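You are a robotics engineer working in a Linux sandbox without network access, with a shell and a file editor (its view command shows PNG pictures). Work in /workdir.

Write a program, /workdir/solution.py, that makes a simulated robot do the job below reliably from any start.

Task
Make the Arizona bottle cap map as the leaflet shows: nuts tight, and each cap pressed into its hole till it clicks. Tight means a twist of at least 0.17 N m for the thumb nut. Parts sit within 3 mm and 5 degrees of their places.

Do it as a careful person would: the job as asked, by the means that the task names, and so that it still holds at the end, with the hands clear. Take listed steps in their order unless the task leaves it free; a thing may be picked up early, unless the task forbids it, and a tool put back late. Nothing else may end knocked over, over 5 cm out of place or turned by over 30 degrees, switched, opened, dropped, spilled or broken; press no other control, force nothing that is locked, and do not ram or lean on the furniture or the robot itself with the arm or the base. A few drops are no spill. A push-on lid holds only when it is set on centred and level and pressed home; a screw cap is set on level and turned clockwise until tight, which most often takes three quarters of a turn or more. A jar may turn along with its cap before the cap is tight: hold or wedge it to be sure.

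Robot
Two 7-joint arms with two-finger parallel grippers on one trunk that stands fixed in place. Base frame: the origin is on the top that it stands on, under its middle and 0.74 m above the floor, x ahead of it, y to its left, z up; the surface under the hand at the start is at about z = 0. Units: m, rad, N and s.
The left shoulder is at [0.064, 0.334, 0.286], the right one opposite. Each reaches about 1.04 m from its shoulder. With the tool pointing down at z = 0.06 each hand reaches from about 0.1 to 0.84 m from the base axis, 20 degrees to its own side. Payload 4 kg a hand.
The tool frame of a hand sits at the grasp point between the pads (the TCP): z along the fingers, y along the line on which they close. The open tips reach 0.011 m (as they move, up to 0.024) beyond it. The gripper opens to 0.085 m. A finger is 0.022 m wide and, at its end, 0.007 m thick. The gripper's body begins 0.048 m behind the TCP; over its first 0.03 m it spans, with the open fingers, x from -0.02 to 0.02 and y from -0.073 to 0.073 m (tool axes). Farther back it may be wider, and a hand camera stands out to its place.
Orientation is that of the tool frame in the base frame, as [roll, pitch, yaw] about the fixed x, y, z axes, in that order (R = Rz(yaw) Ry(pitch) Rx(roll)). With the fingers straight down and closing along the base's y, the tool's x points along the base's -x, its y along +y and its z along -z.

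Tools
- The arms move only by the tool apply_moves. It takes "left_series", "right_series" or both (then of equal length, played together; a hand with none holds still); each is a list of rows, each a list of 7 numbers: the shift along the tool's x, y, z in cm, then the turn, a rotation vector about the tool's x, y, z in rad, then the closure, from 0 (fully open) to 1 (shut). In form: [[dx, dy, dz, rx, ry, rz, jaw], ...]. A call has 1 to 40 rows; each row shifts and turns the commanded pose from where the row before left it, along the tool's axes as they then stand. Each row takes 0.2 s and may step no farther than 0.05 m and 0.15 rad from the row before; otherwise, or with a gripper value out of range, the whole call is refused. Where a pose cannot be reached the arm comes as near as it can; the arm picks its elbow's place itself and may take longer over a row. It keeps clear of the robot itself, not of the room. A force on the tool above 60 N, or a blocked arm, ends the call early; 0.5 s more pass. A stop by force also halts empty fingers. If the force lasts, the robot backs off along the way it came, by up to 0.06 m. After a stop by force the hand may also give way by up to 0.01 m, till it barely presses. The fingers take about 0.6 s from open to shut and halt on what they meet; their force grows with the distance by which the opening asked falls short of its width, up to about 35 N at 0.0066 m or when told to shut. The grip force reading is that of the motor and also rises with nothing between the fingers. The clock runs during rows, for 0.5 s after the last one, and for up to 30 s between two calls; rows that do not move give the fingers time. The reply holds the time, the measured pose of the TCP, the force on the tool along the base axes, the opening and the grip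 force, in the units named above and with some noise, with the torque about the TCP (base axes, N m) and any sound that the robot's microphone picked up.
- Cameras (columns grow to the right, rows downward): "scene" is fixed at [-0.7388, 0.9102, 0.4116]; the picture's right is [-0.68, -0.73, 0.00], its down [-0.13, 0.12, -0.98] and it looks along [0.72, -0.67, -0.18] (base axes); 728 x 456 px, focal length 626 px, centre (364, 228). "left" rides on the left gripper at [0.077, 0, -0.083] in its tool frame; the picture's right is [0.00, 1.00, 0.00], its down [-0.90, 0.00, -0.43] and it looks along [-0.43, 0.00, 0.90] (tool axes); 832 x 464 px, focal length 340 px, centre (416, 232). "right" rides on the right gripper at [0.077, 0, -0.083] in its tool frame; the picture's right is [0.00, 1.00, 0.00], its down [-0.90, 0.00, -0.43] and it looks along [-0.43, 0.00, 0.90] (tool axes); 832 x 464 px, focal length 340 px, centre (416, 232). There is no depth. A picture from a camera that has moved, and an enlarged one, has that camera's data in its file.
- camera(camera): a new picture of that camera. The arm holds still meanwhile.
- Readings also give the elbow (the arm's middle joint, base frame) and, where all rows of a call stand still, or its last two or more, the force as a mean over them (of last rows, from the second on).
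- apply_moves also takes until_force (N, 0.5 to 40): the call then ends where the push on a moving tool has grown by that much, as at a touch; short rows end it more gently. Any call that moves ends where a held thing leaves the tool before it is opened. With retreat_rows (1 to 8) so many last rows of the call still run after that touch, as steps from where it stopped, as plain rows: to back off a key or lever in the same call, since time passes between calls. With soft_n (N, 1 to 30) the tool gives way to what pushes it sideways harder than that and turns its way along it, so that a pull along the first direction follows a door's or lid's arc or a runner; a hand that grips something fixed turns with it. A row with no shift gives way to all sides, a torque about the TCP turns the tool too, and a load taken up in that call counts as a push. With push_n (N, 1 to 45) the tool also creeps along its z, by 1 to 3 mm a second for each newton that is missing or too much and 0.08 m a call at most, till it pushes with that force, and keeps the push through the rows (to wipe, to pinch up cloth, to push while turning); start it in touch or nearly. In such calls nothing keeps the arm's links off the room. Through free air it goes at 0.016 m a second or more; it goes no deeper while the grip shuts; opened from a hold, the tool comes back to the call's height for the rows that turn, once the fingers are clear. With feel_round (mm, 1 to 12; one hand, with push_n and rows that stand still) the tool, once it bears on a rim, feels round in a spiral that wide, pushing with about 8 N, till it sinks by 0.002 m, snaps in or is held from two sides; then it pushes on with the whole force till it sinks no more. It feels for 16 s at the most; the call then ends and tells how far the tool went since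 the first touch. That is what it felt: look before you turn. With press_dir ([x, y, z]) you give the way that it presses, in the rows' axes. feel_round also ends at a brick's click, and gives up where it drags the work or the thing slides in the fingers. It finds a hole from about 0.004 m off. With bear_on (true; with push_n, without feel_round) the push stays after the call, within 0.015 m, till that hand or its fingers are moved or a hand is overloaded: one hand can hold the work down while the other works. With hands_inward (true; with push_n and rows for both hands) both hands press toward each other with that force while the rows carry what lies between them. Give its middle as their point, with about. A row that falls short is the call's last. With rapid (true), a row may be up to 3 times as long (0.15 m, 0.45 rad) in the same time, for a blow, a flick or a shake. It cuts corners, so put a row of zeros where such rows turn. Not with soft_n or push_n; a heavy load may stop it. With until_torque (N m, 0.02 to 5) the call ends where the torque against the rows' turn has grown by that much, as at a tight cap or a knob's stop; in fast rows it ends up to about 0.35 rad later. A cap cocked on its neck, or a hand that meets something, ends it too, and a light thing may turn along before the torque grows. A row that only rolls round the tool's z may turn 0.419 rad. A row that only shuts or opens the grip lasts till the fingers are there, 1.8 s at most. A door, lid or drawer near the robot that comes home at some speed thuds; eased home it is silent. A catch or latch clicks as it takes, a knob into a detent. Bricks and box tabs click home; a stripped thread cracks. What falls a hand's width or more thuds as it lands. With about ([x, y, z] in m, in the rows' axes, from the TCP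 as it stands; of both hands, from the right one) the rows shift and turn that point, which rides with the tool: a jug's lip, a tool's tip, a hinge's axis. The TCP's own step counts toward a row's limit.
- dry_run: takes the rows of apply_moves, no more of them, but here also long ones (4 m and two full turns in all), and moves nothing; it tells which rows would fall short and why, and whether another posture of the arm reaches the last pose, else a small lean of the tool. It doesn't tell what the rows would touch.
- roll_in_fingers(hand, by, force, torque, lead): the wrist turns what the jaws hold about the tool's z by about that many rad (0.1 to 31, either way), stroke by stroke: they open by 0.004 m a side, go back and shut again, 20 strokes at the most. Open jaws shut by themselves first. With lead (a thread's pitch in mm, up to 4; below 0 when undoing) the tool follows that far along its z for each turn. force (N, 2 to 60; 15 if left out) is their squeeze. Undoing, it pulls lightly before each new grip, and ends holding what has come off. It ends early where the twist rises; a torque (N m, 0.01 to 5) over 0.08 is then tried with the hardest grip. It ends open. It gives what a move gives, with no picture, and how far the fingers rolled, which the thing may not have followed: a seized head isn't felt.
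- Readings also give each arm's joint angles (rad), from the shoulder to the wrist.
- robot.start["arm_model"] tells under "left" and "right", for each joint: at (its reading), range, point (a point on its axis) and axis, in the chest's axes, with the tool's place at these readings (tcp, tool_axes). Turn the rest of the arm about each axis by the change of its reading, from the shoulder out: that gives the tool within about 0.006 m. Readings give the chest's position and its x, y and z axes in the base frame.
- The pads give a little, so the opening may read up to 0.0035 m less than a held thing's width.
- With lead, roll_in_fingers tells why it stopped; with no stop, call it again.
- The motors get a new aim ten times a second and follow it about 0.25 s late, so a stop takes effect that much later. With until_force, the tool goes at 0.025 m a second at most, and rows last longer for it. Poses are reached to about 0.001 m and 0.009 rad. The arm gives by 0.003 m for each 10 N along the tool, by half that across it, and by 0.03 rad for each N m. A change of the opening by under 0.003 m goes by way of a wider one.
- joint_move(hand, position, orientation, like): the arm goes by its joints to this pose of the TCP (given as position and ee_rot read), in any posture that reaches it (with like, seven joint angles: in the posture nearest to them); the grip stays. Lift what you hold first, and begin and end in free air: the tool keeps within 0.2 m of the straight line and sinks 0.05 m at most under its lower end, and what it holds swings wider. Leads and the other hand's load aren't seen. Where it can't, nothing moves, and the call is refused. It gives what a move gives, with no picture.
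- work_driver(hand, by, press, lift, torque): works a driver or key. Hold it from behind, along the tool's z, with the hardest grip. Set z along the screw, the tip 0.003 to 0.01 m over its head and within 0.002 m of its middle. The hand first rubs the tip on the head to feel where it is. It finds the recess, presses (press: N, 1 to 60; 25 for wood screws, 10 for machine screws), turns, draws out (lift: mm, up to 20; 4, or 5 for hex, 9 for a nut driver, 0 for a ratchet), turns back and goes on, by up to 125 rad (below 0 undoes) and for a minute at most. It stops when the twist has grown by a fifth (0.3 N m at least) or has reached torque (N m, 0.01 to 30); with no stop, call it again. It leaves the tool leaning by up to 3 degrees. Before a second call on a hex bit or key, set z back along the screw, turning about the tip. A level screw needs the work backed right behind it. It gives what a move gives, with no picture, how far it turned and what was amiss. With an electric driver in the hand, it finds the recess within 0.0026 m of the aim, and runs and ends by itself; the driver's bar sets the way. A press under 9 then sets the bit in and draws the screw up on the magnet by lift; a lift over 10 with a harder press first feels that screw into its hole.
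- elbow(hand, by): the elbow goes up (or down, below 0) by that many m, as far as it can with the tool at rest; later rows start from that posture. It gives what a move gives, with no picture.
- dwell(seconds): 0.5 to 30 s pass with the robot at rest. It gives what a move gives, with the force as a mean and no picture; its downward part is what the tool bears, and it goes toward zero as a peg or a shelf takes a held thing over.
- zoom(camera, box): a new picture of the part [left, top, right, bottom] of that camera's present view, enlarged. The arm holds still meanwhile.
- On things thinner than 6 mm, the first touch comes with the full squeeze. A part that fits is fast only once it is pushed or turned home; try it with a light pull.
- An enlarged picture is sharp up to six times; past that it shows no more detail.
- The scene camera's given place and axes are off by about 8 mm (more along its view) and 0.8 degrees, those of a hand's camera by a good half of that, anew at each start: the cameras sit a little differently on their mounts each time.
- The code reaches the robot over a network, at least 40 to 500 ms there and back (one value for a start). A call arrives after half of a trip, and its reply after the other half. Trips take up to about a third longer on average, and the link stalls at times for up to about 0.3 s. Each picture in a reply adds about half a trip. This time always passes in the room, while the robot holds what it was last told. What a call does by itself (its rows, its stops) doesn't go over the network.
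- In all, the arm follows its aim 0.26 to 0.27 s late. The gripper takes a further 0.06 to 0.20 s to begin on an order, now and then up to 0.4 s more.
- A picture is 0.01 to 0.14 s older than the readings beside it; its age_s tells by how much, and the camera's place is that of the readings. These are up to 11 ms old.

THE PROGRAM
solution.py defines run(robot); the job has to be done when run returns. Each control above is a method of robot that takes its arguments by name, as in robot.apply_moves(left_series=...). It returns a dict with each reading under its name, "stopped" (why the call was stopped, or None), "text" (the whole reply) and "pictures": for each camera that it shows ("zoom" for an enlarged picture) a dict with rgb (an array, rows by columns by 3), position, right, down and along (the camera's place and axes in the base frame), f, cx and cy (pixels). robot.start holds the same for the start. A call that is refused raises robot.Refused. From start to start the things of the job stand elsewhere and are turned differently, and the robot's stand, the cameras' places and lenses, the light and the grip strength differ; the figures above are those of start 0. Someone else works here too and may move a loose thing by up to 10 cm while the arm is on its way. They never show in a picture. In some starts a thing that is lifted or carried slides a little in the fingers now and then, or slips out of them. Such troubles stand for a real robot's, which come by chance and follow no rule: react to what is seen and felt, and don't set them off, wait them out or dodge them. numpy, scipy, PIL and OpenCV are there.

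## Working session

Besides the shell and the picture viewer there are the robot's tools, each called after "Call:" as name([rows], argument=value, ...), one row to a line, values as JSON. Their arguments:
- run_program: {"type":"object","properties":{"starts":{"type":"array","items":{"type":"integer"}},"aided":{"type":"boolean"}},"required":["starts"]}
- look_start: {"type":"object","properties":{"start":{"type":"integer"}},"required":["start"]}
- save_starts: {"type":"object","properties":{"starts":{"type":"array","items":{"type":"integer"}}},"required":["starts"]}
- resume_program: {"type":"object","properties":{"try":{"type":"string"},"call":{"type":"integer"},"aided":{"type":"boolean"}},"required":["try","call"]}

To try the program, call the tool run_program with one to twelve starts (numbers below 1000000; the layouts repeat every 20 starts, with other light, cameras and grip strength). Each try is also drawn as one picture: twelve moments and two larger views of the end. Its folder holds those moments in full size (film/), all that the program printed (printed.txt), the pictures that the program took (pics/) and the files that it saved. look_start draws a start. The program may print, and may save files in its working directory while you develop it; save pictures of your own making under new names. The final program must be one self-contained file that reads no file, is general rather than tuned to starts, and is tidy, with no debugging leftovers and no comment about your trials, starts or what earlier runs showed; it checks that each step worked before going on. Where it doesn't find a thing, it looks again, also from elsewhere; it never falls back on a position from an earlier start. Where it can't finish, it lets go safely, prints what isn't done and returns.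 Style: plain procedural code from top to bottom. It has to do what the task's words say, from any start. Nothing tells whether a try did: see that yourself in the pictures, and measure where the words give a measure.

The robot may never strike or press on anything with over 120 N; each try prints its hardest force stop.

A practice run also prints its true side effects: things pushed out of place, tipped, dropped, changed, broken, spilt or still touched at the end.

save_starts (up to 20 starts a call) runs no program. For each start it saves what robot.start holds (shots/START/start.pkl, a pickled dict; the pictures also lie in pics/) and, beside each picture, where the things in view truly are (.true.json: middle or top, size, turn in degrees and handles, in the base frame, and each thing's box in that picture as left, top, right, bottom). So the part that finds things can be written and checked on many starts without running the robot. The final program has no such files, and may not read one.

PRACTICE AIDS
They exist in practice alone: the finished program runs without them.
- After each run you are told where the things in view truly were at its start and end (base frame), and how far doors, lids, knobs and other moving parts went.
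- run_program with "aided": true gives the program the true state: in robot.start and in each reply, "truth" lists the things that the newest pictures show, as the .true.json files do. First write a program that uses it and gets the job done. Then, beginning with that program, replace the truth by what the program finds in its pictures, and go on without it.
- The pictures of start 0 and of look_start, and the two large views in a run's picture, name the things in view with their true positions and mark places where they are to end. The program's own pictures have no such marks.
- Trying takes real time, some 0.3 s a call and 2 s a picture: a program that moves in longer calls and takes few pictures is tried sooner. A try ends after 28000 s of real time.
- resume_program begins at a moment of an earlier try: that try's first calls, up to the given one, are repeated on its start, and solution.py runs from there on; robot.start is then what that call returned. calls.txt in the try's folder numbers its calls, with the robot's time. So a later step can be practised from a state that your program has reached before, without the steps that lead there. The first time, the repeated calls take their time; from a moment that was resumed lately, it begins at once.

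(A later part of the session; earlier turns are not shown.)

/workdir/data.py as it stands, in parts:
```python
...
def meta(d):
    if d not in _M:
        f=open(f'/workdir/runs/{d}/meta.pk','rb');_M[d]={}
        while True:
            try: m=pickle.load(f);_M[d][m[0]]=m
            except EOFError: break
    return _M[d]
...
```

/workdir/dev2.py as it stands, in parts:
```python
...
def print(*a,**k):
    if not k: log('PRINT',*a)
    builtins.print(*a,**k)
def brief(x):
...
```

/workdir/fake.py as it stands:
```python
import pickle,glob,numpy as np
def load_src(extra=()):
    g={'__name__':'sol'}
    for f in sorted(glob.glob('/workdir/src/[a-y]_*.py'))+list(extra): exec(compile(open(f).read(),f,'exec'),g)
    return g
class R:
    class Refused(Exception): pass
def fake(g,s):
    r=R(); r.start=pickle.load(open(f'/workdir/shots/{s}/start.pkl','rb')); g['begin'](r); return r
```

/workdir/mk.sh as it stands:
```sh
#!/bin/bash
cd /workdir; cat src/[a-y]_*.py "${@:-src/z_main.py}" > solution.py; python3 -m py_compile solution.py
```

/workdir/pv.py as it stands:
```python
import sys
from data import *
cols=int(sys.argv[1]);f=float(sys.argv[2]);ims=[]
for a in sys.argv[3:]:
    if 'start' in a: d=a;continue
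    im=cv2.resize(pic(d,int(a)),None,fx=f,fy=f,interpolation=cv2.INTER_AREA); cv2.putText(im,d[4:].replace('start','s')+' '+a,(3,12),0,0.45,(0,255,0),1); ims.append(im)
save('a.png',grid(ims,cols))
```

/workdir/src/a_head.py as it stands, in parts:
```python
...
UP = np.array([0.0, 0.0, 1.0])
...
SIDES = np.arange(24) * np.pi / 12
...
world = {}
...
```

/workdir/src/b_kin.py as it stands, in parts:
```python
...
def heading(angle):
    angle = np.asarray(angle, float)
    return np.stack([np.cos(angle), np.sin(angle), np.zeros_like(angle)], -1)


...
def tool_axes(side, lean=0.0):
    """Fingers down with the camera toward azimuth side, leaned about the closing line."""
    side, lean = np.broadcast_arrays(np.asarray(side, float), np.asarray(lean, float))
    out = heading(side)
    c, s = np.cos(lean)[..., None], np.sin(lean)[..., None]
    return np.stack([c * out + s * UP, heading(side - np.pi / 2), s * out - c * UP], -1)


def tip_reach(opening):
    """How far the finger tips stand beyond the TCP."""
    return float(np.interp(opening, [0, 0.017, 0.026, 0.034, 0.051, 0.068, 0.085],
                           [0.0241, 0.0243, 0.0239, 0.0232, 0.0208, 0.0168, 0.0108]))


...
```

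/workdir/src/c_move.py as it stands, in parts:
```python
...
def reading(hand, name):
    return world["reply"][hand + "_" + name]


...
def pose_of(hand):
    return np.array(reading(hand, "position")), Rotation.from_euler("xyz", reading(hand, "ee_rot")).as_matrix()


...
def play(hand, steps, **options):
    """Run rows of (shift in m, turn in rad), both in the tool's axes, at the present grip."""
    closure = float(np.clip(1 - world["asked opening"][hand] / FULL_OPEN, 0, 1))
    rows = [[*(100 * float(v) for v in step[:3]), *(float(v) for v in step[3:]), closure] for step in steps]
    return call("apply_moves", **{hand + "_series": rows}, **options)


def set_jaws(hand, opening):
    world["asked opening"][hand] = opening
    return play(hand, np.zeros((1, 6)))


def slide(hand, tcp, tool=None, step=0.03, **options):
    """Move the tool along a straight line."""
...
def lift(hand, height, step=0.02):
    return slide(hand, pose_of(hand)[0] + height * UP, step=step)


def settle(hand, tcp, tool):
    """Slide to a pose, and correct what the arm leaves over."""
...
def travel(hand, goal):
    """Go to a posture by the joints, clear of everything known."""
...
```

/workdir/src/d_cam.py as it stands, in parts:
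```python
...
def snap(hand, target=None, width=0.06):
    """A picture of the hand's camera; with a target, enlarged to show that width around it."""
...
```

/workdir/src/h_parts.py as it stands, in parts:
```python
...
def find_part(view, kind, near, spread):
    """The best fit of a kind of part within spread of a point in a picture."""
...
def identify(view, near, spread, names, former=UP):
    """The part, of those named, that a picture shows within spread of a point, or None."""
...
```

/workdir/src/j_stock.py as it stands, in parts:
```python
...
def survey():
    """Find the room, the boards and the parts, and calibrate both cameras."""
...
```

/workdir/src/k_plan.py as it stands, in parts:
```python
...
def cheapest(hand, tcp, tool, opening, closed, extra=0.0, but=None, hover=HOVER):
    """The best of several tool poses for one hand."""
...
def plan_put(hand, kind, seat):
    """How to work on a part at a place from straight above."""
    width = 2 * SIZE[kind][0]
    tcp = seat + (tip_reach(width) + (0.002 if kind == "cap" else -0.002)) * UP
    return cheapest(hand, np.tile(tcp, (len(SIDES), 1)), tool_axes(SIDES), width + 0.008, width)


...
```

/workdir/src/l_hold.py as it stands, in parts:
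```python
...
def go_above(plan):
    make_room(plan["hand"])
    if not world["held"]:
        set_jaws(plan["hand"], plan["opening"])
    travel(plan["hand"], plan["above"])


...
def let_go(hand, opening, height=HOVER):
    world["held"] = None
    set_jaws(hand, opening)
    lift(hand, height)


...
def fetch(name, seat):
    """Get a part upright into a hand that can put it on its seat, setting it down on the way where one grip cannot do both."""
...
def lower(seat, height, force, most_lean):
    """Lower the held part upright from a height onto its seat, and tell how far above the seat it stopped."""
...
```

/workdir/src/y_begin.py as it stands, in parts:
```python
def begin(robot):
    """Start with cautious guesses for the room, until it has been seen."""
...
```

View /workdir/v/a.png

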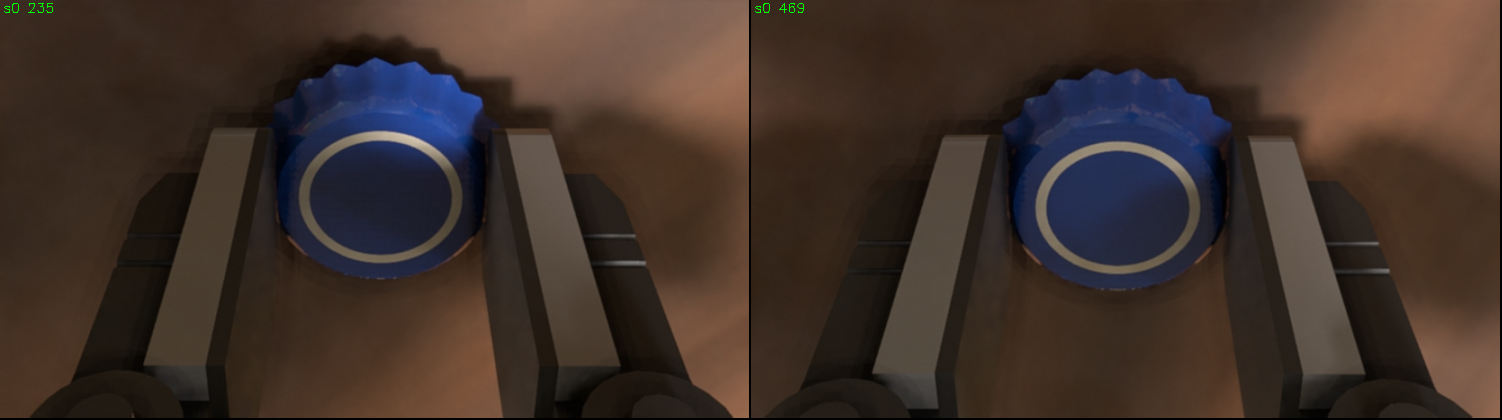

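```bash
cd /workdir; cat > e12.py <<'E'
def flat_cap():
    name='blue'; seat=np.array([*world['map'][:2],0.0232])
    for _ in range(4):
        try:
            h=fetch(name,seat); pl=plan_put(h,'cap',seat); go_above(pl)
            lower(seat,0.018,2,0.3); let_go(h,0.043,0.035); return h,seat,pl['tool']
        except Trouble as t: print(t); world['lost at'].clear()
def run(robot):
    begin(robot); y=robot.start['left_position'][1]; R=np.random.default_rng(int(abs(y)*1e4)+SEED)
    survey()
    h,c,T0=flat_cap(); c0=c.copy(); out=open('exp.txt','w')
    for blk in range(5):
        sign=(1,1,-1,1,-1)[blk]
        Ts=tool_axes(SIDES,sign*0.55); pl=cheapest(h,c-0.024*Ts[:,:,2]+0.006*UP,Ts,0.045,0.026,R.uniform(0,.5,24),hover=0.03)
        if not np.isfinite(pl['cost']): continue
        lift(h,0.04); travel(h,pl['above']); side0=SIDES[pl['index']]
        for i in range(16):
            t=draw_trial(R); t['lean']=sign*min(t['lean'],33 if sign<0 else 99)
            lean=np.radians(t['lean']); side=side0+R.uniform(-.15,.15); T=tool_axes(side,lean)
            p=identify(snap(h,c,0.07),c,0.025,['blue'])
            if p is None or p['axis'][2]<.97:
                p=identify(snap(h,c,0.15),c,0.06,['blue'])
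                if p is None or p['axis'][2]<.97: print('lost',brief(p)); return
            c=p['centre']
            corner=np.array([c[0],c[1],0.02+t['h']/1000])-sign*heading(side)*t['off']/1000
            tcp=corner+sign*0.011*T[:,0]-tip_reach(0.028)*T[:,2]
            slide(h,tcp+0.010*UP,T); settle(h,tcp,T); e=pose_of(h)[0]-tcp
            set_jaws(h,t['w']/1000); t.update(dz=e[2]*1000,wc=1000*reading(h,'gripper_width'),gc=reading(h,'grasp_force'),Fz=reading(h,'contact_force')[2])
            slide(h,tcp+0.012*UP,T,step=0.003)
            ok=lambda: reading(h,'grasp_force')>1.0 and reading(h,'gripper_width')>max(0.01,t['w']/1000+0.0005) and pose_of(h)[0][2]>tcp[2]+0.008
            t['held']=int(ok()); t['kept']=0
            if t['held']:
                play(h,[[0.02,0,0,0,0,0.1],[0,0.02,0,0,0,0.1],[0,0,0,0,0,0],[0,-0.02,0,0,0,-0.1],[-0.02,0,0,0,0,-0.1]] if 0 else [[*(T.T@d),0,0,0] for d in np.array([[0,0,.02],[.02,0,0],[-.02,.0,0],[0,0,-.02]])])
                t.update(kept=int(ok()),wh=1000*reading(h,'gripper_width'),gh=reading(h,'grasp_force'))
                if t['kept']:
                    back=np.clip(c0-c,-.01,.01)*[1,1,0]; c=c+back; tcp=tcp+back; slide(h,tcp+0.008*UP,T); slide(h,tcp+0.0005*UP,T,step=0.002,until_force=2)
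            set_jaws(h,0.043); slide(h,tcp+0.025*UP,T)
            print({k:round(float(v),1) for k,v in t.items()},file=out,flush=True)
E
cat > e12a.py <<'E'
SEED=0
def draw_trial(R): return dict(lean=R.uniform(18,42),off=R.uniform(-3.5,3.5),h=R.uniform(0.5,3.2),w=R.uniform(21,25))
E
cat src/z_main.py e12.py e12a.py > /tmp/x.py; ./mk.sh /tmp/x.py dev2.py
```

```text
(no output)
```

Call:
run_program(starts=[0,1,2,6], aided=true)

```text
start 0: the program ran to its end; ended at 282 s after 170 calls; force stops 0; side effects: none; picture: runs/029_start0/film.png
truly, at the start (base frame, m): map plaque middle [0.27, 0.045, 0.024], turned -88.0 degrees; plywood state cutout middle [0.258, 0.322, 0.041], turned -85.0 degrees; spacer middle [0.559, -0.294, 0.006], turned -152.0 degrees; thumb nut middle [0.296, -0.475, 0.008], turned -18.0 degrees; thumb nut middle [0.435, -0.383, 0.008], turned 80.0 degrees; thumb nut middle [0.456, -0.202, 0.008], turned 150.0 degrees; yellow bottle cap middle [0.379, -0.193, 0.021], turned 0.0 degrees; red bottle cap middle [0.379, -0.131, 0.021], turned 0.0 degrees; yellow bottle cap middle [0.379, -0.255, 0.021], turned 0.0 degrees; red bottle cap middle [0.251, -0.255, 0.021], turned 0.0 degrees; red bottle cap middle [0.315, -0.255, 0.021], turned 0.0 degrees; white bottle cap middle [0.251, -0.131, 0.021], turned 0.0 degrees; red bottle cap middle [0.315, -0.317, 0.021], turned 0.0 degrees; blue bottle cap middle [0.315, -0.193, 0.021], turned 0.0 degrees; blue bottle cap middle [0.379, -0.379, 0.021], turned 0.0 degrees; blue bottle cap middle [0.379, -0.317, 0.021], turned 0.0 degrees
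truly, at the end (base frame, m): map plaque middle [0.27, 0.045, 0.024], turned -88.0 degrees; plywood state cutout middle [0.258, 0.322, 0.041], turned -85.0 degrees; spacer middle [0.559, -0.294, 0.006], turned -152.0 degrees; spacer middle [0.052, -0.069, 0.006], turned -123.0 degrees; spacer middle [0.065, -0.139, 0.006], turned -78.0 degrees; thumb nut middle [0.296, -0.475, 0.008], turned -18.0 degrees; thumb nut middle [0.435, -0.383, 0.008], turned 80.0 degrees; thumb nut middle [0.456, -0.202, 0.008], turned 150.0 degrees; yellow bottle cap middle [0.379, -0.193, 0.021], turned 0.0 degrees; yellow bottle cap middle [0.315, -0.379, 0.021], turned 0.0 degrees; red bottle cap middle [0.379, -0.131, 0.021], turned 0.0 degrees; yellow bottle cap middle [0.379, -0.255, 0.021], turned 0.0 degrees; red bottle cap middle [0.251, -0.255, 0.021], turned 0.0 degrees; red bottle cap middle [0.315, -0.255, 0.021], turned 0.0 degrees; white bottle cap middle [0.251, -0.131, 0.021], turned 0.0 degrees; red bottle cap middle [0.315, -0.317, 0.021], turned 0.0 degrees
lost None

start 1: the program ran to its end; ended at 1259 s after 922 calls; force stops 0; side effects: none; picture: runs/029_start1/film.png
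truly, at the start (base frame, m): map plaque middle [0.316, 0.11, 0.024], turned -82.0 degrees; plywood state cutout middle [0.307, 0.383, 0.041], turned -95.0 degrees; spacer middle [0.221, -0.129, 0.016], turned -47.0 degrees; spacer middle [0.284, -0.459, 0.006], turned -19.0 degrees; spacer middle [0.543, -0.214, 0.006], turned -102.0 degrees; thumb nut middle [0.155, -0.268, 0.008], turned -40.0 degrees; thumb nut middle [0.177, -0.326, 0.008], turned 89.0 degrees; thumb nut middle [0.507, -0.354, 0.008], turned 16.0 degrees; yellow bottle cap middle [0.429, -0.143, 0.021], turned 0.0 degrees; yellow bottle cap middle [0.365, -0.329, 0.021], turned 0.0 degrees; red bottle cap middle [0.429, -0.081, 0.021], turned 0.0 degrees; yellow bottle cap middle [0.429, -0.205, 0.021], turned 0.0 degrees; red bottle cap middle [0.301, -0.205, 0.021], turned 0.0 degrees; red bottle cap middle [0.365, -0.205, 0.021], turned 0.0 degrees; white bottle cap middle [0.301, -0.081, 0.021], turned 0.0 degrees; red bottle cap middle [0.365, -0.267, 0.021], turned 0.0 degrees
truly, at the end (base frame, m): map plaque middle [0.316, 0.11, 0.024], turned -82.0 degrees; plywood state cutout middle [0.307, 0.383, 0.041], turned -95.0 degrees; spacer middle [0.221, -0.129, 0.016], turned -46.0 degrees; spacer middle [0.284, -0.459, 0.006], turned -19.0 degrees; spacer middle [0.543, -0.214, 0.006], turned -102.0 degrees; thumb nut middle [0.155, -0.268, 0.008], turned -40.0 degrees; thumb nut middle [0.177, -0.326, 0.008], turned 89.0 degrees; thumb nut middle [0.507, -0.354, 0.008], turned 16.0 degrees; yellow bottle cap middle [0.429, -0.143, 0.021], turned 0.0 degrees; yellow bottle cap middle [0.365, -0.329, 0.021], turned 0.0 degrees; red bottle cap middle [0.429, -0.081, 0.021], turned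 0.0 degrees; yellow bottle cap middle [0.429, -0.205, 0.021], turned 0.0 degrees; red bottle cap middle [0.301, -0.205, 0.021], turned 0.0 degrees; red bottle cap middle [0.365, -0.205, 0.021], turned 0.0 degrees; white bottle cap middle [0.301, -0.081, 0.021], turned 0.0 degrees; red bottle cap middle [0.365, -0.267, 0.021], turned 0.0 degrees

start 2: the program ran to its end; ended at 1169 s after 902 calls; force stops 0; side effects: none; picture: runs/029_start2/film.png
truly, at the start (base frame, m): map plaque middle [0.373, 0.049, 0.024], turned -92.0 degrees; plywood state cutout middle [0.37, 0.318, 0.041], turned -85.0 degrees; spacer middle [0.386, -0.437, 0.006], turned -142.0 degrees; spacer middle [0.202, -0.307, 0.006], turned -65.0 degrees; spacer middle [0.308, -0.383, 0.016], turned -46.0 degrees; thumb nut middle [0.332, -0.337, 0.018], turned -154.0 degrees; thumb nut middle [0.263, -0.373, 0.018], turned -91.0 degrees; thumb nut middle [0.545, -0.203, 0.008], turned -49.0 degrees; yellow bottle cap middle [0.479, -0.193, 0.021], turned 0.0 degrees; yellow bottle cap middle [0.415, -0.379, 0.021], turned 0.0 degrees; red bottle cap middle [0.479, -0.131, 0.021], turned 0.0 degrees; yellow bottle cap middle [0.479, -0.255, 0.021], turned 0.0 degrees; red bottle cap middle [0.351, -0.255, 0.021], turned 0.0 degrees; red bottle cap middle [0.415, -0.255, 0.021], turned 0.0 degrees; white bottle cap middle [0.351, -0.131, 0.021], turned 0.0 degrees; red bottle cap middle [0.415, -0.317, 0.021], turned 0.0 degrees
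truly, at the end (base frame, m): map plaque middle [0.373, 0.049, 0.024], turned -92.0 degrees; plywood state cutout middle [0.37, 0.318, 0.041], turned -85.0 degrees; spacer middle [0.386, -0.437, 0.006], turned -142.0 degrees; spacer middle [0.202, -0.307, 0.006], turned -65.0 degrees; spacer middle [0.308, -0.383, 0.016], turned -46.0 degrees; thumb nut middle [0.332, -0.337, 0.018], turned -154.0 degrees; thumb nut middle [0.263, -0.373, 0.018], turned -91.0 degrees; thumb nut middle [0.545, -0.203, 0.008], turned -49.0 degrees; yellow bottle cap middle [0.479, -0.193, 0.021], turned 0.0 degrees; yellow bottle cap middle [0.415, -0.379, 0.021], turned 0.0 degrees; red bottle cap middle [0.479, -0.131, 0.021], turned 0.0 degrees; yellow bottle cap middle [0.479, -0.255, 0.021], turned 0.0 degrees; red bottle cap middle [0.351, -0.255, 0.021], turned 0.0 degrees; red bottle cap middle [0.415, -0.255, 0.021], turned 0.0 degrees; white bottle cap middle [0.351, -0.131, 0.021], turned 0.0 degrees; red bottle cap middle [0.415, -0.317, 0.021], turned 0.0 degrees

start 6: the program ran to its end; ended at 371 s after 301 calls; force stops 0; side effects: none; picture: runs/029_start6/film.png
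truly, at the start (base frame, m): map plaque middle [0.321, 0.018, 0.024], turned -96.0 degrees; plywood state cutout middle [0.377, 0.29, 0.041], turned -98.0 degrees; spacer middle [0.222, -0.451, 0.006], turned 65.0 degrees; spacer middle [0.638, -0.287, 0.006], turned 152.0 degrees; spacer middle [0.233, -0.326, 0.006], turned -31.0 degrees; thumb nut middle [0.207, -0.213, 0.008], turned -164.0 degrees; thumb nut middle [0.402, -0.494, 0.008], turned -75.0 degrees; thumb nut middle [0.573, -0.441, 0.008], turned -119.0 degrees; yellow bottle cap middle [0.479, -0.243, 0.021], turned 0.0 degrees; yellow bottle cap middle [0.415, -0.429, 0.021], turned 0.0 degrees; red bottle cap middle [0.479, -0.181, 0.021], turned 0.0 degrees; yellow bottle cap middle [0.479, -0.305, 0.021], turned 0.0 degrees; red bottle cap middle [0.351, -0.305, 0.021], turned 0.0 degrees; red bottle cap middle [0.415, -0.305, 0.021], turned 0.0 degrees; white bottle cap middle [0.351, -0.181, 0.021], turned 0.0 degrees; red bottle cap middle [0.415, -0.367, 0.021], turned 0.0 degrees
truly, at the end (base frame, m): map plaque middle [0.321, 0.018, 0.024], turned -96.0 degrees; plywood state cutout middle [0.377, 0.29, 0.041], turned -98.0 degrees; spacer middle [0.222, -0.451, 0.006], turned 65.0 degrees; spacer middle [0.638, -0.287, 0.006], turned 152.0 degrees; spacer middle [0.233, -0.326, 0.006], turned -31.0 degrees; thumb nut middle [0.207, -0.213, 0.008], turned -164.0 degrees; thumb nut middle [0.402, -0.494, 0.008], turned -75.0 degrees; thumb nut middle [0.573, -0.441, 0.008], turned -119.0 degrees; yellow bottle cap middle [0.479, -0.243, 0.021], turned 0.0 degrees; yellow bottle cap middle [0.415, -0.429, 0.021], turned 0.0 degrees; red bottle cap middle [0.479, -0.181, 0.021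], turned 0.0 degrees; yellow bottle cap middle [0.479, -0.305, 0.021], turned 0.0 degrees; red bottle cap middle [0.351, -0.305, 0.021], turned 0.0 degrees; red bottle cap middle [0.415, -0.305, 0.021], turned 0.0 degrees; white bottle cap middle [0.351, -0.181, 0.021], turned 0.0 degrees; red bottle cap middle [0.415, -0.367, 0.021], turned 0.0 degrees
lost None
```

```bash
cd /workdir; cat > an12.py <<'E'
import glob,sys,numpy as np
D=[dict(eval(l),s=f.split('start')[1].split('/')[0]) for r in sys.argv[1:] for f in glob.glob(f'runs/{r}_*/exp.txt') for l in open(f)]
print(len(D),'held',sum(d['held'] for d in D),'kept',sum(d['kept'] for d in D))
for s in sorted({d['s'] for d in D}): print(s,''.join('.xX'[int(d['held']+d['kept'])] for d in D if d['s']==s))
for k in ('lean','off','h','w'):
    v=np.array([d[k] for d in D]);o=np.argsort(v)
    print(k,' '.join('%.1f..%.1f:%d%%'%(v[c].min(),v[c].max(),100*np.mean([D[i]['kept'] for i in c])) for c in np.array_split(o,7)))
def tab(a,b):
    A=np.array([abs(d[a]) if a=='lean' else d[a] for d in D]);B=np.array([d[b] for d in D]);K=np.array([d['kept'] for d in D])
    ea=np.quantile(A,np.linspace(0,1,5));eb=np.quantile(B,np.linspace(0,1,5));print(a,'\\',b,eb.round(1))
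    for i in range(4): print('  %.1f'%ea[i],['%d/%d'%(K[m].sum(),m.sum()) for j in range(4) for m in [(A>=ea[i])&(A<=ea[i+1])&(B>=eb[j])&(B<=eb[j+1])]])
tab('lean','off');tab('h','off');tab('h','w');tab('lean','h')
print(np.percentile([d['wh'] for d in D if d['kept']],[0,10,50,90,100]))
E
python3 an12.py 029
```

```text
190 held 42.0 kept 24.0
0 ......x..
1 ..X.....X.X..x..........X.X.X....x.XX..X.X.....X...x..x..........XX......XX.....
2 .....X.X............X..Xx..x.....X..xx.xx.........Xx....x......x.....x.X....x...
6 ..............xX.X..x
lean -33.0..-32.5:3% -32.3..-21.5:29% -21.2..22.1:14% 22.2..26.8:18% 26.9..31.5:18% 31.6..35.3:3% 36.3..41.7:0%
off -3.5..-2.6:3% -2.6..-1.7:14% -1.7..-0.6:7% -0.5..0.7:18% 0.8..1.5:18% 1.5..2.7:14% 2.7..3.5:11%
h 0.5..0.8:17% 0.9..1.3:18% 1.3..1.6:7% 1.6..2.0:11% 2.0..2.5:7% 2.5..2.8:18% 2.8..3.2:7%
w 21.0..21.6:3% 21.6..22.1:7% 22.2..22.7:14% 22.8..23.2:14% 23.3..23.8:3% 23.8..24.3:33% 24.4..25.0:11%
lean \ off [-3.5 -1.9  0.1  2.   3.5]
  18.1 ['1/9', '2/12', '4/14', '4/15']
  24.0 ['2/11', '3/17', '5/12', '0/9']
  30.5 ['1/19', '1/11', '0/14', '2/12']
  33.0 ['1/18', '0/18', '0/18', '1/19']
h \ off [-3.5 -1.9  0.1  2.   3.5]
  0.5 ['1/14', '3/11', '6/18', '2/13']
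  1.2 ['1/11', '1/17', '1/10', '0/12']
  1.8 ['2/11', '1/15', '2/9', '1/14']
  2.5 ['2/16', '1/13', '1/15', '3/12']
h \ w [21.  22.1 23.  24.  25. ]
  0.5 ['0/10', '3/13', '3/13', '4/17']
  1.2 ['1/15', '1/14', '1/9', '0/13']
  1.8 ['0/14', '2/12', '0/12', '4/13']
  2.5 ['2/18', '1/11', '1/17', '3/11']
lean \ h [0.5 1.2 1.8 2.5 3.2]
  18.1 ['5/13', '0/11', '1/8', '4/17']
  24.0 ['5/17', '1/15', '3/15', '1/7']
  30.5 ['0/16', '1/13', '2/13', '2/17']
  33.0 ['0/16', '1/18', '0/16', '1/23']
[25.4  25.6  25.9  26.07 26.2 ]
```

```bash
cd /workdir; tail -n 2 runs/029_start0/exp.txt runs/029_start6/exp.txt; python3 - <<'E'
from data import *
for d in ('029_start0','029_start6'): print(sorted(meta(d))[-3:])
E
python3 pv.py 2 0.7 029_start0 $(python3 -c "
from data import *
print(*sorted(meta('029_start0'))[-2:],'029_start6',*sorted(meta('029_start6'))[-2:])")
```

```text
==> runs/029_start0/exp.txt <==
{'lean': 19.4, 'off': 2.8, 'h': 1.8, 'w': 22.1, 'dz': -0.5, 'wc': 24.0, 'gc': 6.8, 'Fz': 7.7, 'held': 0.0, 'kept': 0.0}
{'lean': 41.3, 'off': 1.2, 'h': 1.3, 'w': 24.9, 'dz': 0.4, 'wc': 24.3, 'gc': 0.0, 'Fz': 0.8, 'held': 0.0, 'kept': 0.0}

==> runs/029_start6/exp.txt <==
{'lean': 40.4, 'off': -0.9, 'h': 2.9, 'w': 23.4, 'dz': 0.5, 'wc': 24.7, 'gc': 3.3, 'Fz': 2.9, 'held': 0.0, 'kept': 0.0}
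{'lean': 37.4, 'off': -3.1, 'h': 2.4, 'w': 21.1, 'dz': -0.5, 'wc': 25.9, 'gc': 11.8, 'Fz': 3.7, 'held': 1.0, 'kept': 0.0, 'wh': 22.3, 'gh': 0.2}
[159, 169, 170]
[289, 300, 301]
```

View /workdir/v/a.png

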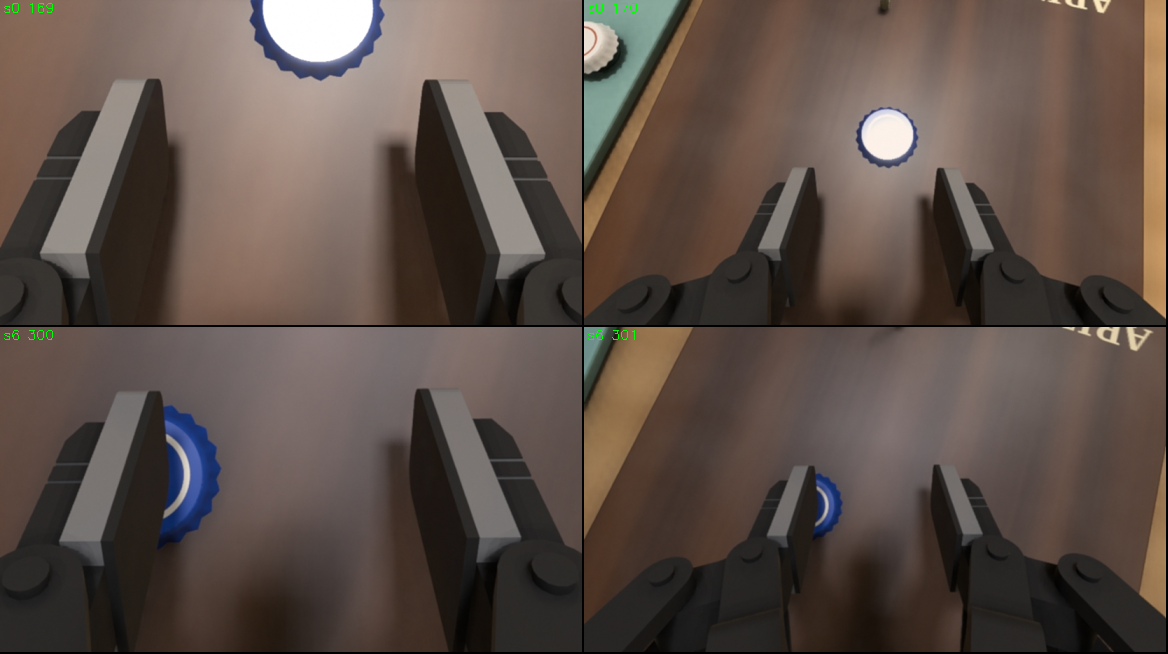

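```bash
cd /workdir; cat > e13.py <<'E'
def flat_cap():
    name='blue'; seat=np.array([*world['map'][:2],0.0232])
    for _ in range(4):
        try:
            h=fetch(name,seat); pl=plan_put(h,'cap',seat); go_above(pl)
            lower(seat,0.018,2,0.3); let_go(h,0.043,0.035); return h,seat,pl['tool']
        except Trouble as t: print(t); world['lost at'].clear()
def see(h,c):
    for k in range(3):
        p=find_part(snap(h,c,0.08+0.04*k),'cap',c,0.025+0.02*k)
        if p['score']>.3 and p['axis'][2]>.97: return p['centre']
        set_jaws(h,0.08); lift(h,0.03)
    return c
def run(robot):
    begin(robot); y=robot.start['left_position'][1]; R=np.random.default_rng(int(abs(y)*1e4)+SEED)
    survey()
    h,c,T0=flat_cap(); c0=c.copy(); out=open('exp.txt','w'); world['loose']=[]
    for blk in range(BLOCKS):
        Ts=tool_axes(SIDES,0.2); pl=cheapest(h,c-0.024*Ts[:,:,2]+0.006*UP,Ts,0.045,0.026,R.uniform(0,.5,24),hover=0.03)
        lift(h,0.04); travel(h,pl['above']); side0=SIDES[pl['index']]
        for i in range(12):
            t=draw_trial(R); lean=np.radians(t['lean']); side=side0+R.uniform(-.15,.15); T=tool_axes(side,lean)
            c=see(h,c)
            if world['asked opening'][h]!=0.043: set_jaws(h,0.043)
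            corner=np.array([c[0],c[1],0.02+t['h']/1000])-heading(side)*t['off']/1000
            tcp=corner+0.011*T[:,0]-tip_reach(0.028)*T[:,2]
            slide(h,tcp+0.010*UP,T); settle(h,tcp,T); e=pose_of(h)[0]-tcp; t['dz']=e[2]*1000
            t['tr']=tr=[]
            note=lambda:tr.append('%.1f/%.1f/%.0f/%.0f'%(t['h']+1000*(pose_of(h)[0][2]-tcp[2]),1000*reading(h,'gripper_width'),reading(h,'grasp_force'),reading(h,'contact_force')[2]))
            technique(h,t,T,note)
            ok=lambda: reading(h,'grasp_force')>1.0 and reading(h,'gripper_width')>max(0.01,world['asked opening'][h]+0.0005) and pose_of(h)[0][2]>tcp[2]+0.008
            slide(h,tcp+0.012*UP,T,step=0.003); note()
            t['held']=int(ok()); t['kept']=0
            if t['held']:
                play(h,[[*(T.T@d),0,0,0] for d in np.array([[0,0,.01],[.02,0,0],[-.02,.0,0],[0,0,-.01]])])
                t.update(kept=int(ok()),wh=1000*reading(h,'gripper_width'),gh=reading(h,'grasp_force'))
                if t['kept']:
                    back=np.clip(c0-c,-.01,.01)*[1,1,0]; c=c+back; tcp=tcp+back; slide(h,tcp+0.008*UP,T); slide(h,tcp+0.0005*UP,T,step=0.002,until_force=2)
            set_jaws(h,0.043); slide(h,tcp+0.025*UP,T)
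            print({k:round(float(v),2) if k!='tr' else ' '.join(v) for k,v in t.items()},file=out,flush=True)
E
cat > e13a.py <<'E'
SEED=0;BLOCKS=3
def draw_trial(R):
    v=R.random()<.7
    return dict(lean=0 if v else R.uniform(20,27),off=11 if v else R.uniform(0,2),h=R.uniform(0.5,2.2),w=R.uniform(23.5,26.2) if v else R.uniform(23,25),v=R.choice([.1,.25]))
def technique(h,t,T,note):
    set_jaws(h,t['w']/1000); note()
    for k in range(4):
        n=int(1.2/t['v']); play(h,[[*(T.T@UP*t['v']/1000),0,0,0]]*n); note()
E
cat src/z_main.py e13.py e13a.py > /tmp/x.py; ./mk.sh /tmp/x.py dev2.py
cat > an13.py <<'E'
import glob,sys,numpy as np
D=[dict(eval(l),s=f.split('start')[1].split('/')[0]) for r in sys.argv[2:] for f in glob.glob(f'runs/{r}_*/exp.txt') for l in open(f)]
print(len(D),'held',sum(d['held'] for d in D),'kept',sum(d['kept'] for d in D))
for s in sorted({d['s'] for d in D}): print(s,''.join('.xX'[int(d['held']+d['kept'])] for d in D if d['s']==s))
for k in sys.argv[1].split(','):
    v=np.array([d[k] for d in D]);o=np.argsort(v)
    G=[np.flatnonzero(v==u) for u in np.unique(v)] if len(np.unique(v))<7 else np.array_split(o,5)
    print(k,' '.join('%.2f..%.2f:%d/%d'%(v[c].min(),v[c].max(),sum(D[i]['kept'] for i in c),len(c)) for c in G))
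E
```

```text
(no output)
```

Call:
run_program(starts=[0,1,2], aided=true)

```text
start 0: the program ran to its end; ended at 902 s after 621 calls; force stops 0; side effects: none; picture: runs/030_start0/film.png
truly, at the start (base frame, m): map plaque middle [0.27, 0.045, 0.024], turned -88.0 degrees; plywood state cutout middle [0.258, 0.322, 0.041], turned -85.0 degrees; spacer middle [0.559, -0.294, 0.006], turned -152.0 degrees; thumb nut middle [0.296, -0.475, 0.008], turned -18.0 degrees; thumb nut middle [0.435, -0.383, 0.008], turned 80.0 degrees; thumb nut middle [0.456, -0.202, 0.008], turned 150.0 degrees; yellow bottle cap middle [0.379, -0.193, 0.021], turned 0.0 degrees; red bottle cap middle [0.379, -0.131, 0.021], turned 0.0 degrees; yellow bottle cap middle [0.379, -0.255, 0.021], turned 0.0 degrees; red bottle cap middle [0.251, -0.255, 0.021], turned 0.0 degrees; red bottle cap middle [0.315, -0.255, 0.021], turned 0.0 degrees; white bottle cap middle [0.251, -0.131, 0.021], turned 0.0 degrees; red bottle cap middle [0.315, -0.317, 0.021], turned 0.0 degrees; blue bottle cap middle [0.315, -0.193, 0.021], turned 0.0 degrees; blue bottle cap middle [0.379, -0.379, 0.021], turned 0.0 degrees; blue bottle cap middle [0.379, -0.317, 0.021], turned 0.0 degrees
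truly, at the end (base frame, m): map plaque middle [0.27, 0.045, 0.024], turned -88.0 degrees; plywood state cutout middle [0.258, 0.322, 0.041], turned -85.0 degrees; spacer middle [0.559, -0.294, 0.006], turned -152.0 degrees; spacer middle [0.065, -0.139, 0.006], turned -78.0 degrees; thumb nut middle [0.296, -0.475, 0.008], turned -18.0 degrees; thumb nut middle [0.435, -0.383, 0.008], turned 80.0 degrees; thumb nut middle [0.456, -0.202, 0.008], turned 150.0 degrees; yellow bottle cap middle [0.379, -0.193, 0.021], turned 0.0 degrees; yellow bottle cap middle [0.315, -0.379, 0.021], turned 0.0 degrees; red bottle cap middle [0.379, -0.131, 0.021], turned 0.0 degrees; yellow bottle cap middle [0.379, -0.255, 0.021], turned 0.0 degrees; red bottle cap middle [0.251, -0.255, 0.021], turned 0.0 degrees; red bottle cap middle [0.315, -0.255, 0.021], turned 0.0 degrees; white bottle cap middle [0.251, -0.131, 0.021], turned 0.0 degrees; red bottle cap middle [0.315, -0.317, 0.021], turned 0.0 degrees; blue bottle cap middle [0.315, -0.193, 0.021], turned 0.0 degrees

start 1: the program ran to its end; ended at 1085 s after 627 calls; force stops 0; side effects: none; picture: runs/030_start1/film.png
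truly, at the start (base frame, m): map plaque middle [0.316, 0.11, 0.024], turned -82.0 degrees; plywood state cutout middle [0.307, 0.383, 0.041], turned -95.0 degrees; spacer middle [0.221, -0.129, 0.016], turned -47.0 degrees; spacer middle [0.284, -0.459, 0.006], turned -19.0 degrees; spacer middle [0.543, -0.214, 0.006], turned -102.0 degrees; thumb nut middle [0.155, -0.268, 0.008], turned -40.0 degrees; thumb nut middle [0.177, -0.326, 0.008], turned 89.0 degrees; thumb nut middle [0.507, -0.354, 0.008], turned 16.0 degrees; yellow bottle cap middle [0.429, -0.143, 0.021], turned 0.0 degrees; yellow bottle cap middle [0.365, -0.329, 0.021], turned 0.0 degrees; red bottle cap middle [0.429, -0.081, 0.021], turned 0.0 degrees; yellow bottle cap middle [0.429, -0.205, 0.021], turned 0.0 degrees; red bottle cap middle [0.301, -0.205, 0.021], turned 0.0 degrees; red bottle cap middle [0.365, -0.205, 0.021], turned 0.0 degrees; white bottle cap middle [0.301, -0.081, 0.021], turned 0.0 degrees; red bottle cap middle [0.365, -0.267, 0.021], turned 0.0 degrees
truly, at the end (base frame, m): map plaque middle [0.316, 0.11, 0.024], turned -82.0 degrees; plywood state cutout middle [0.307, 0.383, 0.041], turned -95.0 degrees; spacer middle [0.221, -0.129, 0.016], turned -46.0 degrees; spacer middle [0.284, -0.459, 0.006], turned -19.0 degrees; spacer middle [0.543, -0.214, 0.006], turned -102.0 degrees; thumb nut middle [0.155, -0.268, 0.008], turned -40.0 degrees; thumb nut middle [0.177, -0.326, 0.008], turned 89.0 degrees; thumb nut middle [0.507, -0.354, 0.008], turned 16.0 degrees; yellow bottle cap middle [0.429, -0.143, 0.021], turned 0.0 degrees; yellow bottle cap middle [0.365, -0.329, 0.021], turned 0.0 degrees; red bottle cap middle [0.429, -0.081, 0.021], turned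 0.0 degrees; yellow bottle cap middle [0.429, -0.205, 0.021], turned 0.0 degrees; red bottle cap middle [0.301, -0.205, 0.021], turned 0.0 degrees; red bottle cap middle [0.365, -0.205, 0.021], turned 0.0 degrees; white bottle cap middle [0.301, -0.081, 0.021], turned 0.0 degrees; red bottle cap middle [0.365, -0.267, 0.021], turned 0.0 degrees

start 2: the program ran to its end; ended at 966 s after 611 calls; force stops 0; side effects: none; picture: runs/030_start2/film.png
truly, at the start (base frame, m): map plaque middle [0.373, 0.049, 0.024], turned -92.0 degrees; plywood state cutout middle [0.37, 0.318, 0.041], turned -85.0 degrees; spacer middle [0.386, -0.437, 0.006], turned -142.0 degrees; spacer middle [0.202, -0.307, 0.006], turned -65.0 degrees; spacer middle [0.308, -0.383, 0.016], turned -46.0 degrees; thumb nut middle [0.332, -0.337, 0.018], turned -154.0 degrees; thumb nut middle [0.263, -0.373, 0.018], turned -91.0 degrees; thumb nut middle [0.545, -0.203, 0.008], turned -49.0 degrees; yellow bottle cap middle [0.479, -0.193, 0.021], turned 0.0 degrees; yellow bottle cap middle [0.415, -0.379, 0.021], turned 0.0 degrees; red bottle cap middle [0.479, -0.131, 0.021], turned 0.0 degrees; yellow bottle cap middle [0.479, -0.255, 0.021], turned 0.0 degrees; red bottle cap middle [0.351, -0.255, 0.021], turned 0.0 degrees; red bottle cap middle [0.415, -0.255, 0.021], turned 0.0 degrees; white bottle cap middle [0.351, -0.131, 0.021], turned 0.0 degrees; red bottle cap middle [0.415, -0.317, 0.021], turned 0.0 degrees
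truly, at the end (base frame, m): map plaque middle [0.373, 0.049, 0.024], turned -92.0 degrees; plywood state cutout middle [0.37, 0.318, 0.041], turned -85.0 degrees; spacer middle [0.386, -0.437, 0.006], turned -142.0 degrees; spacer middle [0.202, -0.307, 0.006], turned -65.0 degrees; spacer middle [0.308, -0.383, 0.016], turned -46.0 degrees; thumb nut middle [0.332, -0.337, 0.018], turned -154.0 degrees; thumb nut middle [0.263, -0.373, 0.018], turned -91.0 degrees; thumb nut middle [0.545, -0.203, 0.008], turned -49.0 degrees; yellow bottle cap middle [0.479, -0.193, 0.021], turned 0.0 degrees; yellow bottle cap middle [0.415, -0.379, 0.021], turned 0.0 degrees; red bottle cap middle [0.479, -0.131, 0.021], turned 0.0 degrees; yellow bottle cap middle [0.479, -0.255, 0.021], turned 0.0 degrees; red bottle cap middle [0.351, -0.255, 0.021], turned 0.0 degrees; red bottle cap middle [0.415, -0.255, 0.021], turned 0.0 degrees; white bottle cap middle [0.351, -0.131, 0.021], turned 0.0 degrees; red bottle cap middle [0.415, -0.317, 0.021], turned 0.0 degrees
```

```bash
cd /workdir; python3 an13.py lean,h,w,v 030; python3 - <<'E'
for s in (0,1):
  for l in list(open(f'/workdir/runs/030_start{s}/exp.txt'))[:30]:
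    d=eval(l); print('.xX'[int(d['held']+d['kept'])],'l%.0f w%.1f v%.2f'%(d['lean'],d['w'],d['v']),d['tr'])
E
```

```text
108 held 31.0 kept 30.0
0 .XX....XX.............X.X...XX.X...X
1 X..X..X.XXX..X....X.X......X.XXXX...
2 .............X.xX...X...X......X..X.
lean 0.00..0.00:3/22 0.00..0.00:0/22 0.00..0.00:1/22 0.00..23.11:12/21 23.54..26.60:14/21
h 0.50..0.80:7/22 0.81..1.22:7/22 1.24..1.57:8/22 1.57..1.87:5/21 1.87..2.19:3/21
w 23.09..24.06:12/22 24.06..24.50:7/22 24.50..24.87:6/22 24.92..25.37:3/21 25.39..26.17:2/21
v 0.10..0.10:15/56 0.25..0.25:15/52
. l0 w24.4 v0.25 3.1/27.5/9/3 3.2/26.7/9/1 3.2/26.7/8/0 5.0/24.3/2/0 5.0/24.3/1/-0 13.5/23.4/0/-0
X l0 w24.7 v0.25 2.5/27.5/10/4 2.5/27.5/10/3 2.6/27.5/9/1 3.7/27.2/9/-0 4.6/27.2/8/0 13.4/27.2/9/0
X l25 w24.6 v0.25 2.7/26.3/5/4 2.8/26.3/5/4 3.4/26.1/3/1 4.1/26.1/4/0 5.1/26.1/4/-0 12.8/26.1/4/-0
. l0 w24.7 v0.25 3.1/26.8/6/6 3.2/26.8/6/2 3.2/26.8/6/3 4.4/24.7/1/1 5.3/24.7/0/-1 12.3/24.7/0/0
. l0 w25.0 v0.10 2.9/26.1/4/3 4.2/25.3/1/4 4.4/25.1/1/1 4.5/25.1/0/1 5.4/25.1/0/1 13.5/25.1/0/0
. l0 w24.6 v0.25 3.1/26.0/4/7 3.0/26.0/4/5 4.2/25.2/1/2 4.4/24.7/1/0 5.2/24.7/0/0 12.8/24.7/0/-0
. l0 w24.6 v0.25 4.2/25.1/2/5 4.2/25.1/2/5 4.0/24.8/1/4 4.1/24.8/1/3 4.2/24.8/0/-0 13.0/24.8/0/0
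X l20 w23.5 v0.10 2.2/26.8/10/3 3.3/26.0/7/2 3.2/26.0/8/0 5.1/26.0/7/-1 5.1/26.0/8/1 13.4/26.0/7/0
X l25 w24.1 v0.25 2.9/26.3/4/3 3.0/26.3/4/-0 4.1/26.3/5/-1 5.0/26.3/4/-1 5.8/26.3/4/1 14.1/26.3/4/1
. l0 w26.1 v0.25 2.7/27.0/1/1 2.8/27.0/1/1 2.8/27.0/1/0 3.7/26.5/0/-1 4.9/26.5/0/1 14.9/26.5/0/-1
. l0 w25.1 v0.10 2.4/26.7/13/4 6.5/25.6/0/0 7.3/25.6/0/-1 9.5/25.6/0/1 10.3/25.6/0/0 13.2/25.6/0/-0
. l0 w25.9 v0.25 2.6/26.5/4/4 2.6/26.5/3/2 3.4/25.9/1/0 4.3/25.6/0/-1 4.3/25.6/0/-0 13.9/25.6/0/0
. l0 w24.2 v0.10 5.3/24.3/0/-0 5.6/24.3/0/0 6.5/24.3/0/1 7.5/24.3/0/0 8.7/24.3/0/0 14.5/24.3/0/0
. l0 w24.4 v0.10 3.4/26.4/5/7 3.4/26.4/5/3 6.2/23.9/0/2 8.2/23.9/0/0 8.1/23.9/0/-0 11.8/23.9/0/0
. l0 w24.9 v0.10 3.3/26.2/3/4 3.3/26.2/2/2 3.4/26.2/2/2 4.3/24.7/0/0 5.4/24.7/0/0 14.4/24.7/0/-0
. l23 w24.7 v0.25 3.8/24.6/5/4 4.1/24.0/2/4 4.1/27.1/1/1 5.3/24.3/0/-0 6.1/24.3/0/-0 14.1/24.3/0/0
. l0 w24.3 v0.10 2.0/27.4/13/5 5.3/23.6/1/3 5.9/24.4/0/-1 6.9/24.4/0/-0 7.9/24.4/0/1 12.7/24.4/0/-0
. l0 w24.7 v0.25 3.2/25.8/4/3 3.4/25.4/4/1 4.5/24.4/0/-0 5.4/24.4/0/0 6.4/24.4/0/1 14.0/24.4/0/-1
. l24 w24.4 v0.25 3.2/25.6/7/3 3.1/23.8/0/1 4.1/23.8/0/-0 5.1/23.8/0/-0 5.8/23.8/0/1 13.3/23.8/0/1
. l0 w23.9 v0.10 4.8/24.4/5/7 5.4/22.6/1/4 5.5/22.5/1/4 5.1/24.4/1/0 7.5/23.7/0/-0 12.9/23.7/0/-0
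. l0 w24.4 v0.10 6.3/24.6/0/0 7.2/24.6/0/0 8.0/24.6/0/1 9.0/24.6/0/1 10.9/24.6/0/0 13.9/24.6/0/0
. l0 w24.6 v0.10 2.2/27.2/9/5 3.0/25.6/5/2 4.3/25.0/2/2 4.5/24.4/1/4 4.7/24.4/0/0 12.2/23.9/0/0
X l24 w23.9 v0.25 3.1/26.0/4/2 3.2/26.0/4/0 4.4/26.0/5/0 5.5/26.0/5/-0 6.1/26.0/4/1 15.0/26.0/5/0
. l0 w25.4 v0.10 1.3/27.2/6/3 1.5/27.3/5/1 3.0/26.0/2/1 3.5/25.8/1/0 4.4/25.1/0/1 12.3/25.1/0/0
X l0 w25.6 v0.25 3.2/27.1/5/3 3.2/27.1/4/4 3.2/27.1/5/0 4.1/27.1/5/0 4.9/27.1/5/1 13.7/27.1/5/1
. l26 w24.0 v0.25 2.9/26.5/7/3 3.3/26.0/6/3 3.4/26.0/5/-0 4.6/24.6/1/1 6.1/24.0/0/0 13.8/24.0/0/0
. l0 w25.8 v0.25 1.1/27.8/5/2 2.3/26.8/2/2 2.5/26.8/2/1 3.5/26.1/0/0 4.5/26.1/0/-0 11.8/26.1/0/0
. l0 w25.4 v0.25 6.3/25.1/0/-0 7.4/25.1/0/0 7.3/25.1/0/0 9.3/25.1/0/-0 10.2/25.1/0/-0 13.8/25.1/0/-0
X l22 w24.1 v0.10 1.9/27.1/10/3 3.3/25.8/6/5 3.3/25.8/7/1 4.3/25.8/6/-1 5.5/25.8/7/-0 12.4/25.8/6/0
X l27 w24.6 v0.25 1.7/27.1/7/4 2.2/26.7/6/2 2.9/26.6/5/1 3.6/26.1/4/-0 4.7/26.1/4/0 12.5/26.1/4/0
X l0 w24.2 v0.10 3.2/27.2/9/6 3.2/27.2/9/2 3.4/27.2/10/1 4.3/27.2/9/-0 5.3/27.2/9/0 13.7/27.2/9/-0
. l21 w24.1 v0.25 2.6/26.9/8/3 3.1/26.1/6/3 4.9/24.4/1/1 5.0/24.0/0/1 5.1/23.8/1/1 6.8/23.8/0/-0
. l0 w25.4 v0.10 1.5/27.0/5/3 2.8/26.3/4/2 3.3/31.8/2/0 3.8/25.4/0/1 4.8/25.4/0/-1 12.8/25.4/0/0
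X l20 w24.9 v0.25 3.2/26.0/5/4 3.2/26.0/6/3 3.2/26.0/5/1 3.9/26.0/5/0 5.0/26.0/5/-0 13.7/26.0/5/0
. l0 w24.1 v0.25 3.2/26.1/11/5 6.3/24.2/0/-0 6.7/24.2/0/-1 7.7/24.2/0/0 9.0/24.2/0/0 13.4/24.2/0/-0
. l0 w25.9 v0.10 1.0/27.8/7/1 2.5/26.5/4/2 3.7/25.5/1/0 4.6/25.5/1/-1 5.5/25.5/1/-0 12.9/25.1/0/0
X l26 w23.6 v0.25 2.5/26.3/10/3 2.5/26.3/9/3 2.8/26.3/9/0 3.9/26.1/8/1 3.8/26.1/8/0 13.8/26.1/9/0
. l24 w23.1 v0.10 4.4/24.8/4/7 4.5/24.6/3/5 4.7/24.3/1/3 4.9/23.7/1/1 5.0/23.0/0/-1 13.9/23.0/0/0
X l0 w25.9 v0.10 1.7/28.3/8/3 2.3/27.9/6/3 2.8/27.1/5/0 4.0/27.1/5/0 5.0/27.1/5/-1 13.5/27.1/5/-1
X l21 w23.6 v0.10 2.7/26.7/8/4 2.7/26.7/8/3 3.4/26.1/7/2 4.4/26.1/7/0 5.1/26.1/7/-0 13.0/26.1/7/-0
X l24 w24.7 v0.10 2.2/26.9/7/3 2.6/26.5/6/2 3.0/26.1/6/1 3.3/26.1/5/1 5.3/26.1/5/0 14.1/26.1/6/1
. l0 w25.4 v0.10 2.2/27.1/5/4 3.4/26.1/1/2 3.9/25.7/0/1 5.9/25.0/0/0 5.8/25.0/0/1 12.8/25.0/0/0
. l0 w25.4 v0.10 2.6/26.5/3/2 2.8/26.5/3/1 3.5/25.8/1/-0 3.9/25.1/1/1 5.8/25.1/0/-0 14.2/25.1/0/-0
X l26 w23.9 v0.10 3.1/25.9/8/2 3.2/25.9/7/1 3.3/25.9/7/1 4.1/25.9/7/-0 6.2/25.9/7/1 13.1/25.9/7/0
. l0 w25.6 v0.25 6.4/25.5/0/-0 7.2/25.5/0/1 8.3/25.5/0/-0 8.1/25.5/0/0 9.2/25.5/0/0 14.1/25.5/0/-0
. l0 w24.7 v0.10 4.3/25.1/1/5 4.3/25.1/1/4 4.3/25.1/0/0 5.5/25.1/0/-1 6.4/25.1/0/1 13.3/25.1/0/1
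. l0 w24.2 v0.25 3.6/25.6/6/5 3.6/25.6/6/3 6.6/24.6/0/-0 7.7/24.6/0/0 7.5/24.6/0/0 14.4/24.6/0/0
. l0 w25.0 v0.10 2.6/26.4/5/1 4.5/24.3/0/0 5.6/24.5/0/1 5.6/24.5/0/-0 7.6/24.5/0/0 13.8/25.0/0/0
X l0 w25.1 v0.10 2.4/28.1/10/4 2.8/27.4/8/3 3.0/27.3/7/0 3.7/26.9/7/0 4.7/26.9/7/0 14.1/26.9/7/0
. l0 w24.3 v0.25 4.2/25.2/2/4 4.2/25.2/2/3 4.5/24.7/1/1 4.6/24.7/0/1 5.5/24.7/0/-1 13.5/24.7/0/-1
X l22 w23.9 v0.10 2.0/26.7/11/3 2.2/26.7/10/3 3.3/26.2/6/1 3.3/26.2/6/2 4.4/26.2/6/-0 13.2/26.2/6/1
. l0 w24.9 v0.10 1.9/27.1/10/2 4.6/24.4/2/3 4.6/24.4/2/4 5.0/24.1/0/0 5.8/26.6/2/1 13.1/24.9/0/0
. l0 w25.3 v0.25 6.7/25.9/0/-0 6.8/25.9/0/-0 6.8/25.9/0/0 7.5/25.9/0/-0 8.3/25.9/0/0 14.4/25.9/0/0
. l0 w24.4 v0.10 3.3/26.3/6/6 3.5/25.7/2/3 4.0/25.0/0/2 4.4/24.6/0/1 6.2/24.6/0/0 13.6/24.6/0/-0
. l0 w25.4 v0.25 1.9/27.6/8/3 3.3/26.4/5/3 3.4/26.4/4/3 4.0/25.2/2/2 4.4/24.7/1/2 6.7/24.1/0/0
. l0 w25.3 v0.10 6.6/25.5/0/-1 7.6/25.5/0/-0 8.4/25.5/0/0 9.6/25.5/0/0 10.5/25.5/0/-1 14.2/25.5/0/0
. l0 w25.1 v0.10 4.0/26.1/2/3 4.2/25.7/1/3 4.5/25.3/0/0 5.4/25.3/0/-1 6.5/25.3/0/-0 14.7/25.3/0/0
X l22 w23.5 v0.10 2.8/26.1/9/5 3.1/26.1/9/1 3.3/25.6/9/-0 4.3/25.6/8/-0 5.1/25.6/8/-0 13.0/25.6/8/0
. l0 w26.2 v0.25 2.4/26.5/1/1 2.5/26.5/1/2 3.8/26.1/0/-1 3.8/26.1/0/-0 4.9/26.1/0/-0 13.8/26.1/0/-0
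X l25 w23.1 v0.10 2.0/26.8/15/3 2.2/26.1/14/3 3.4/25.9/12/2 3.5/25.9/9/1 4.1/25.9/10/0 12.9/25.9/9/0
```

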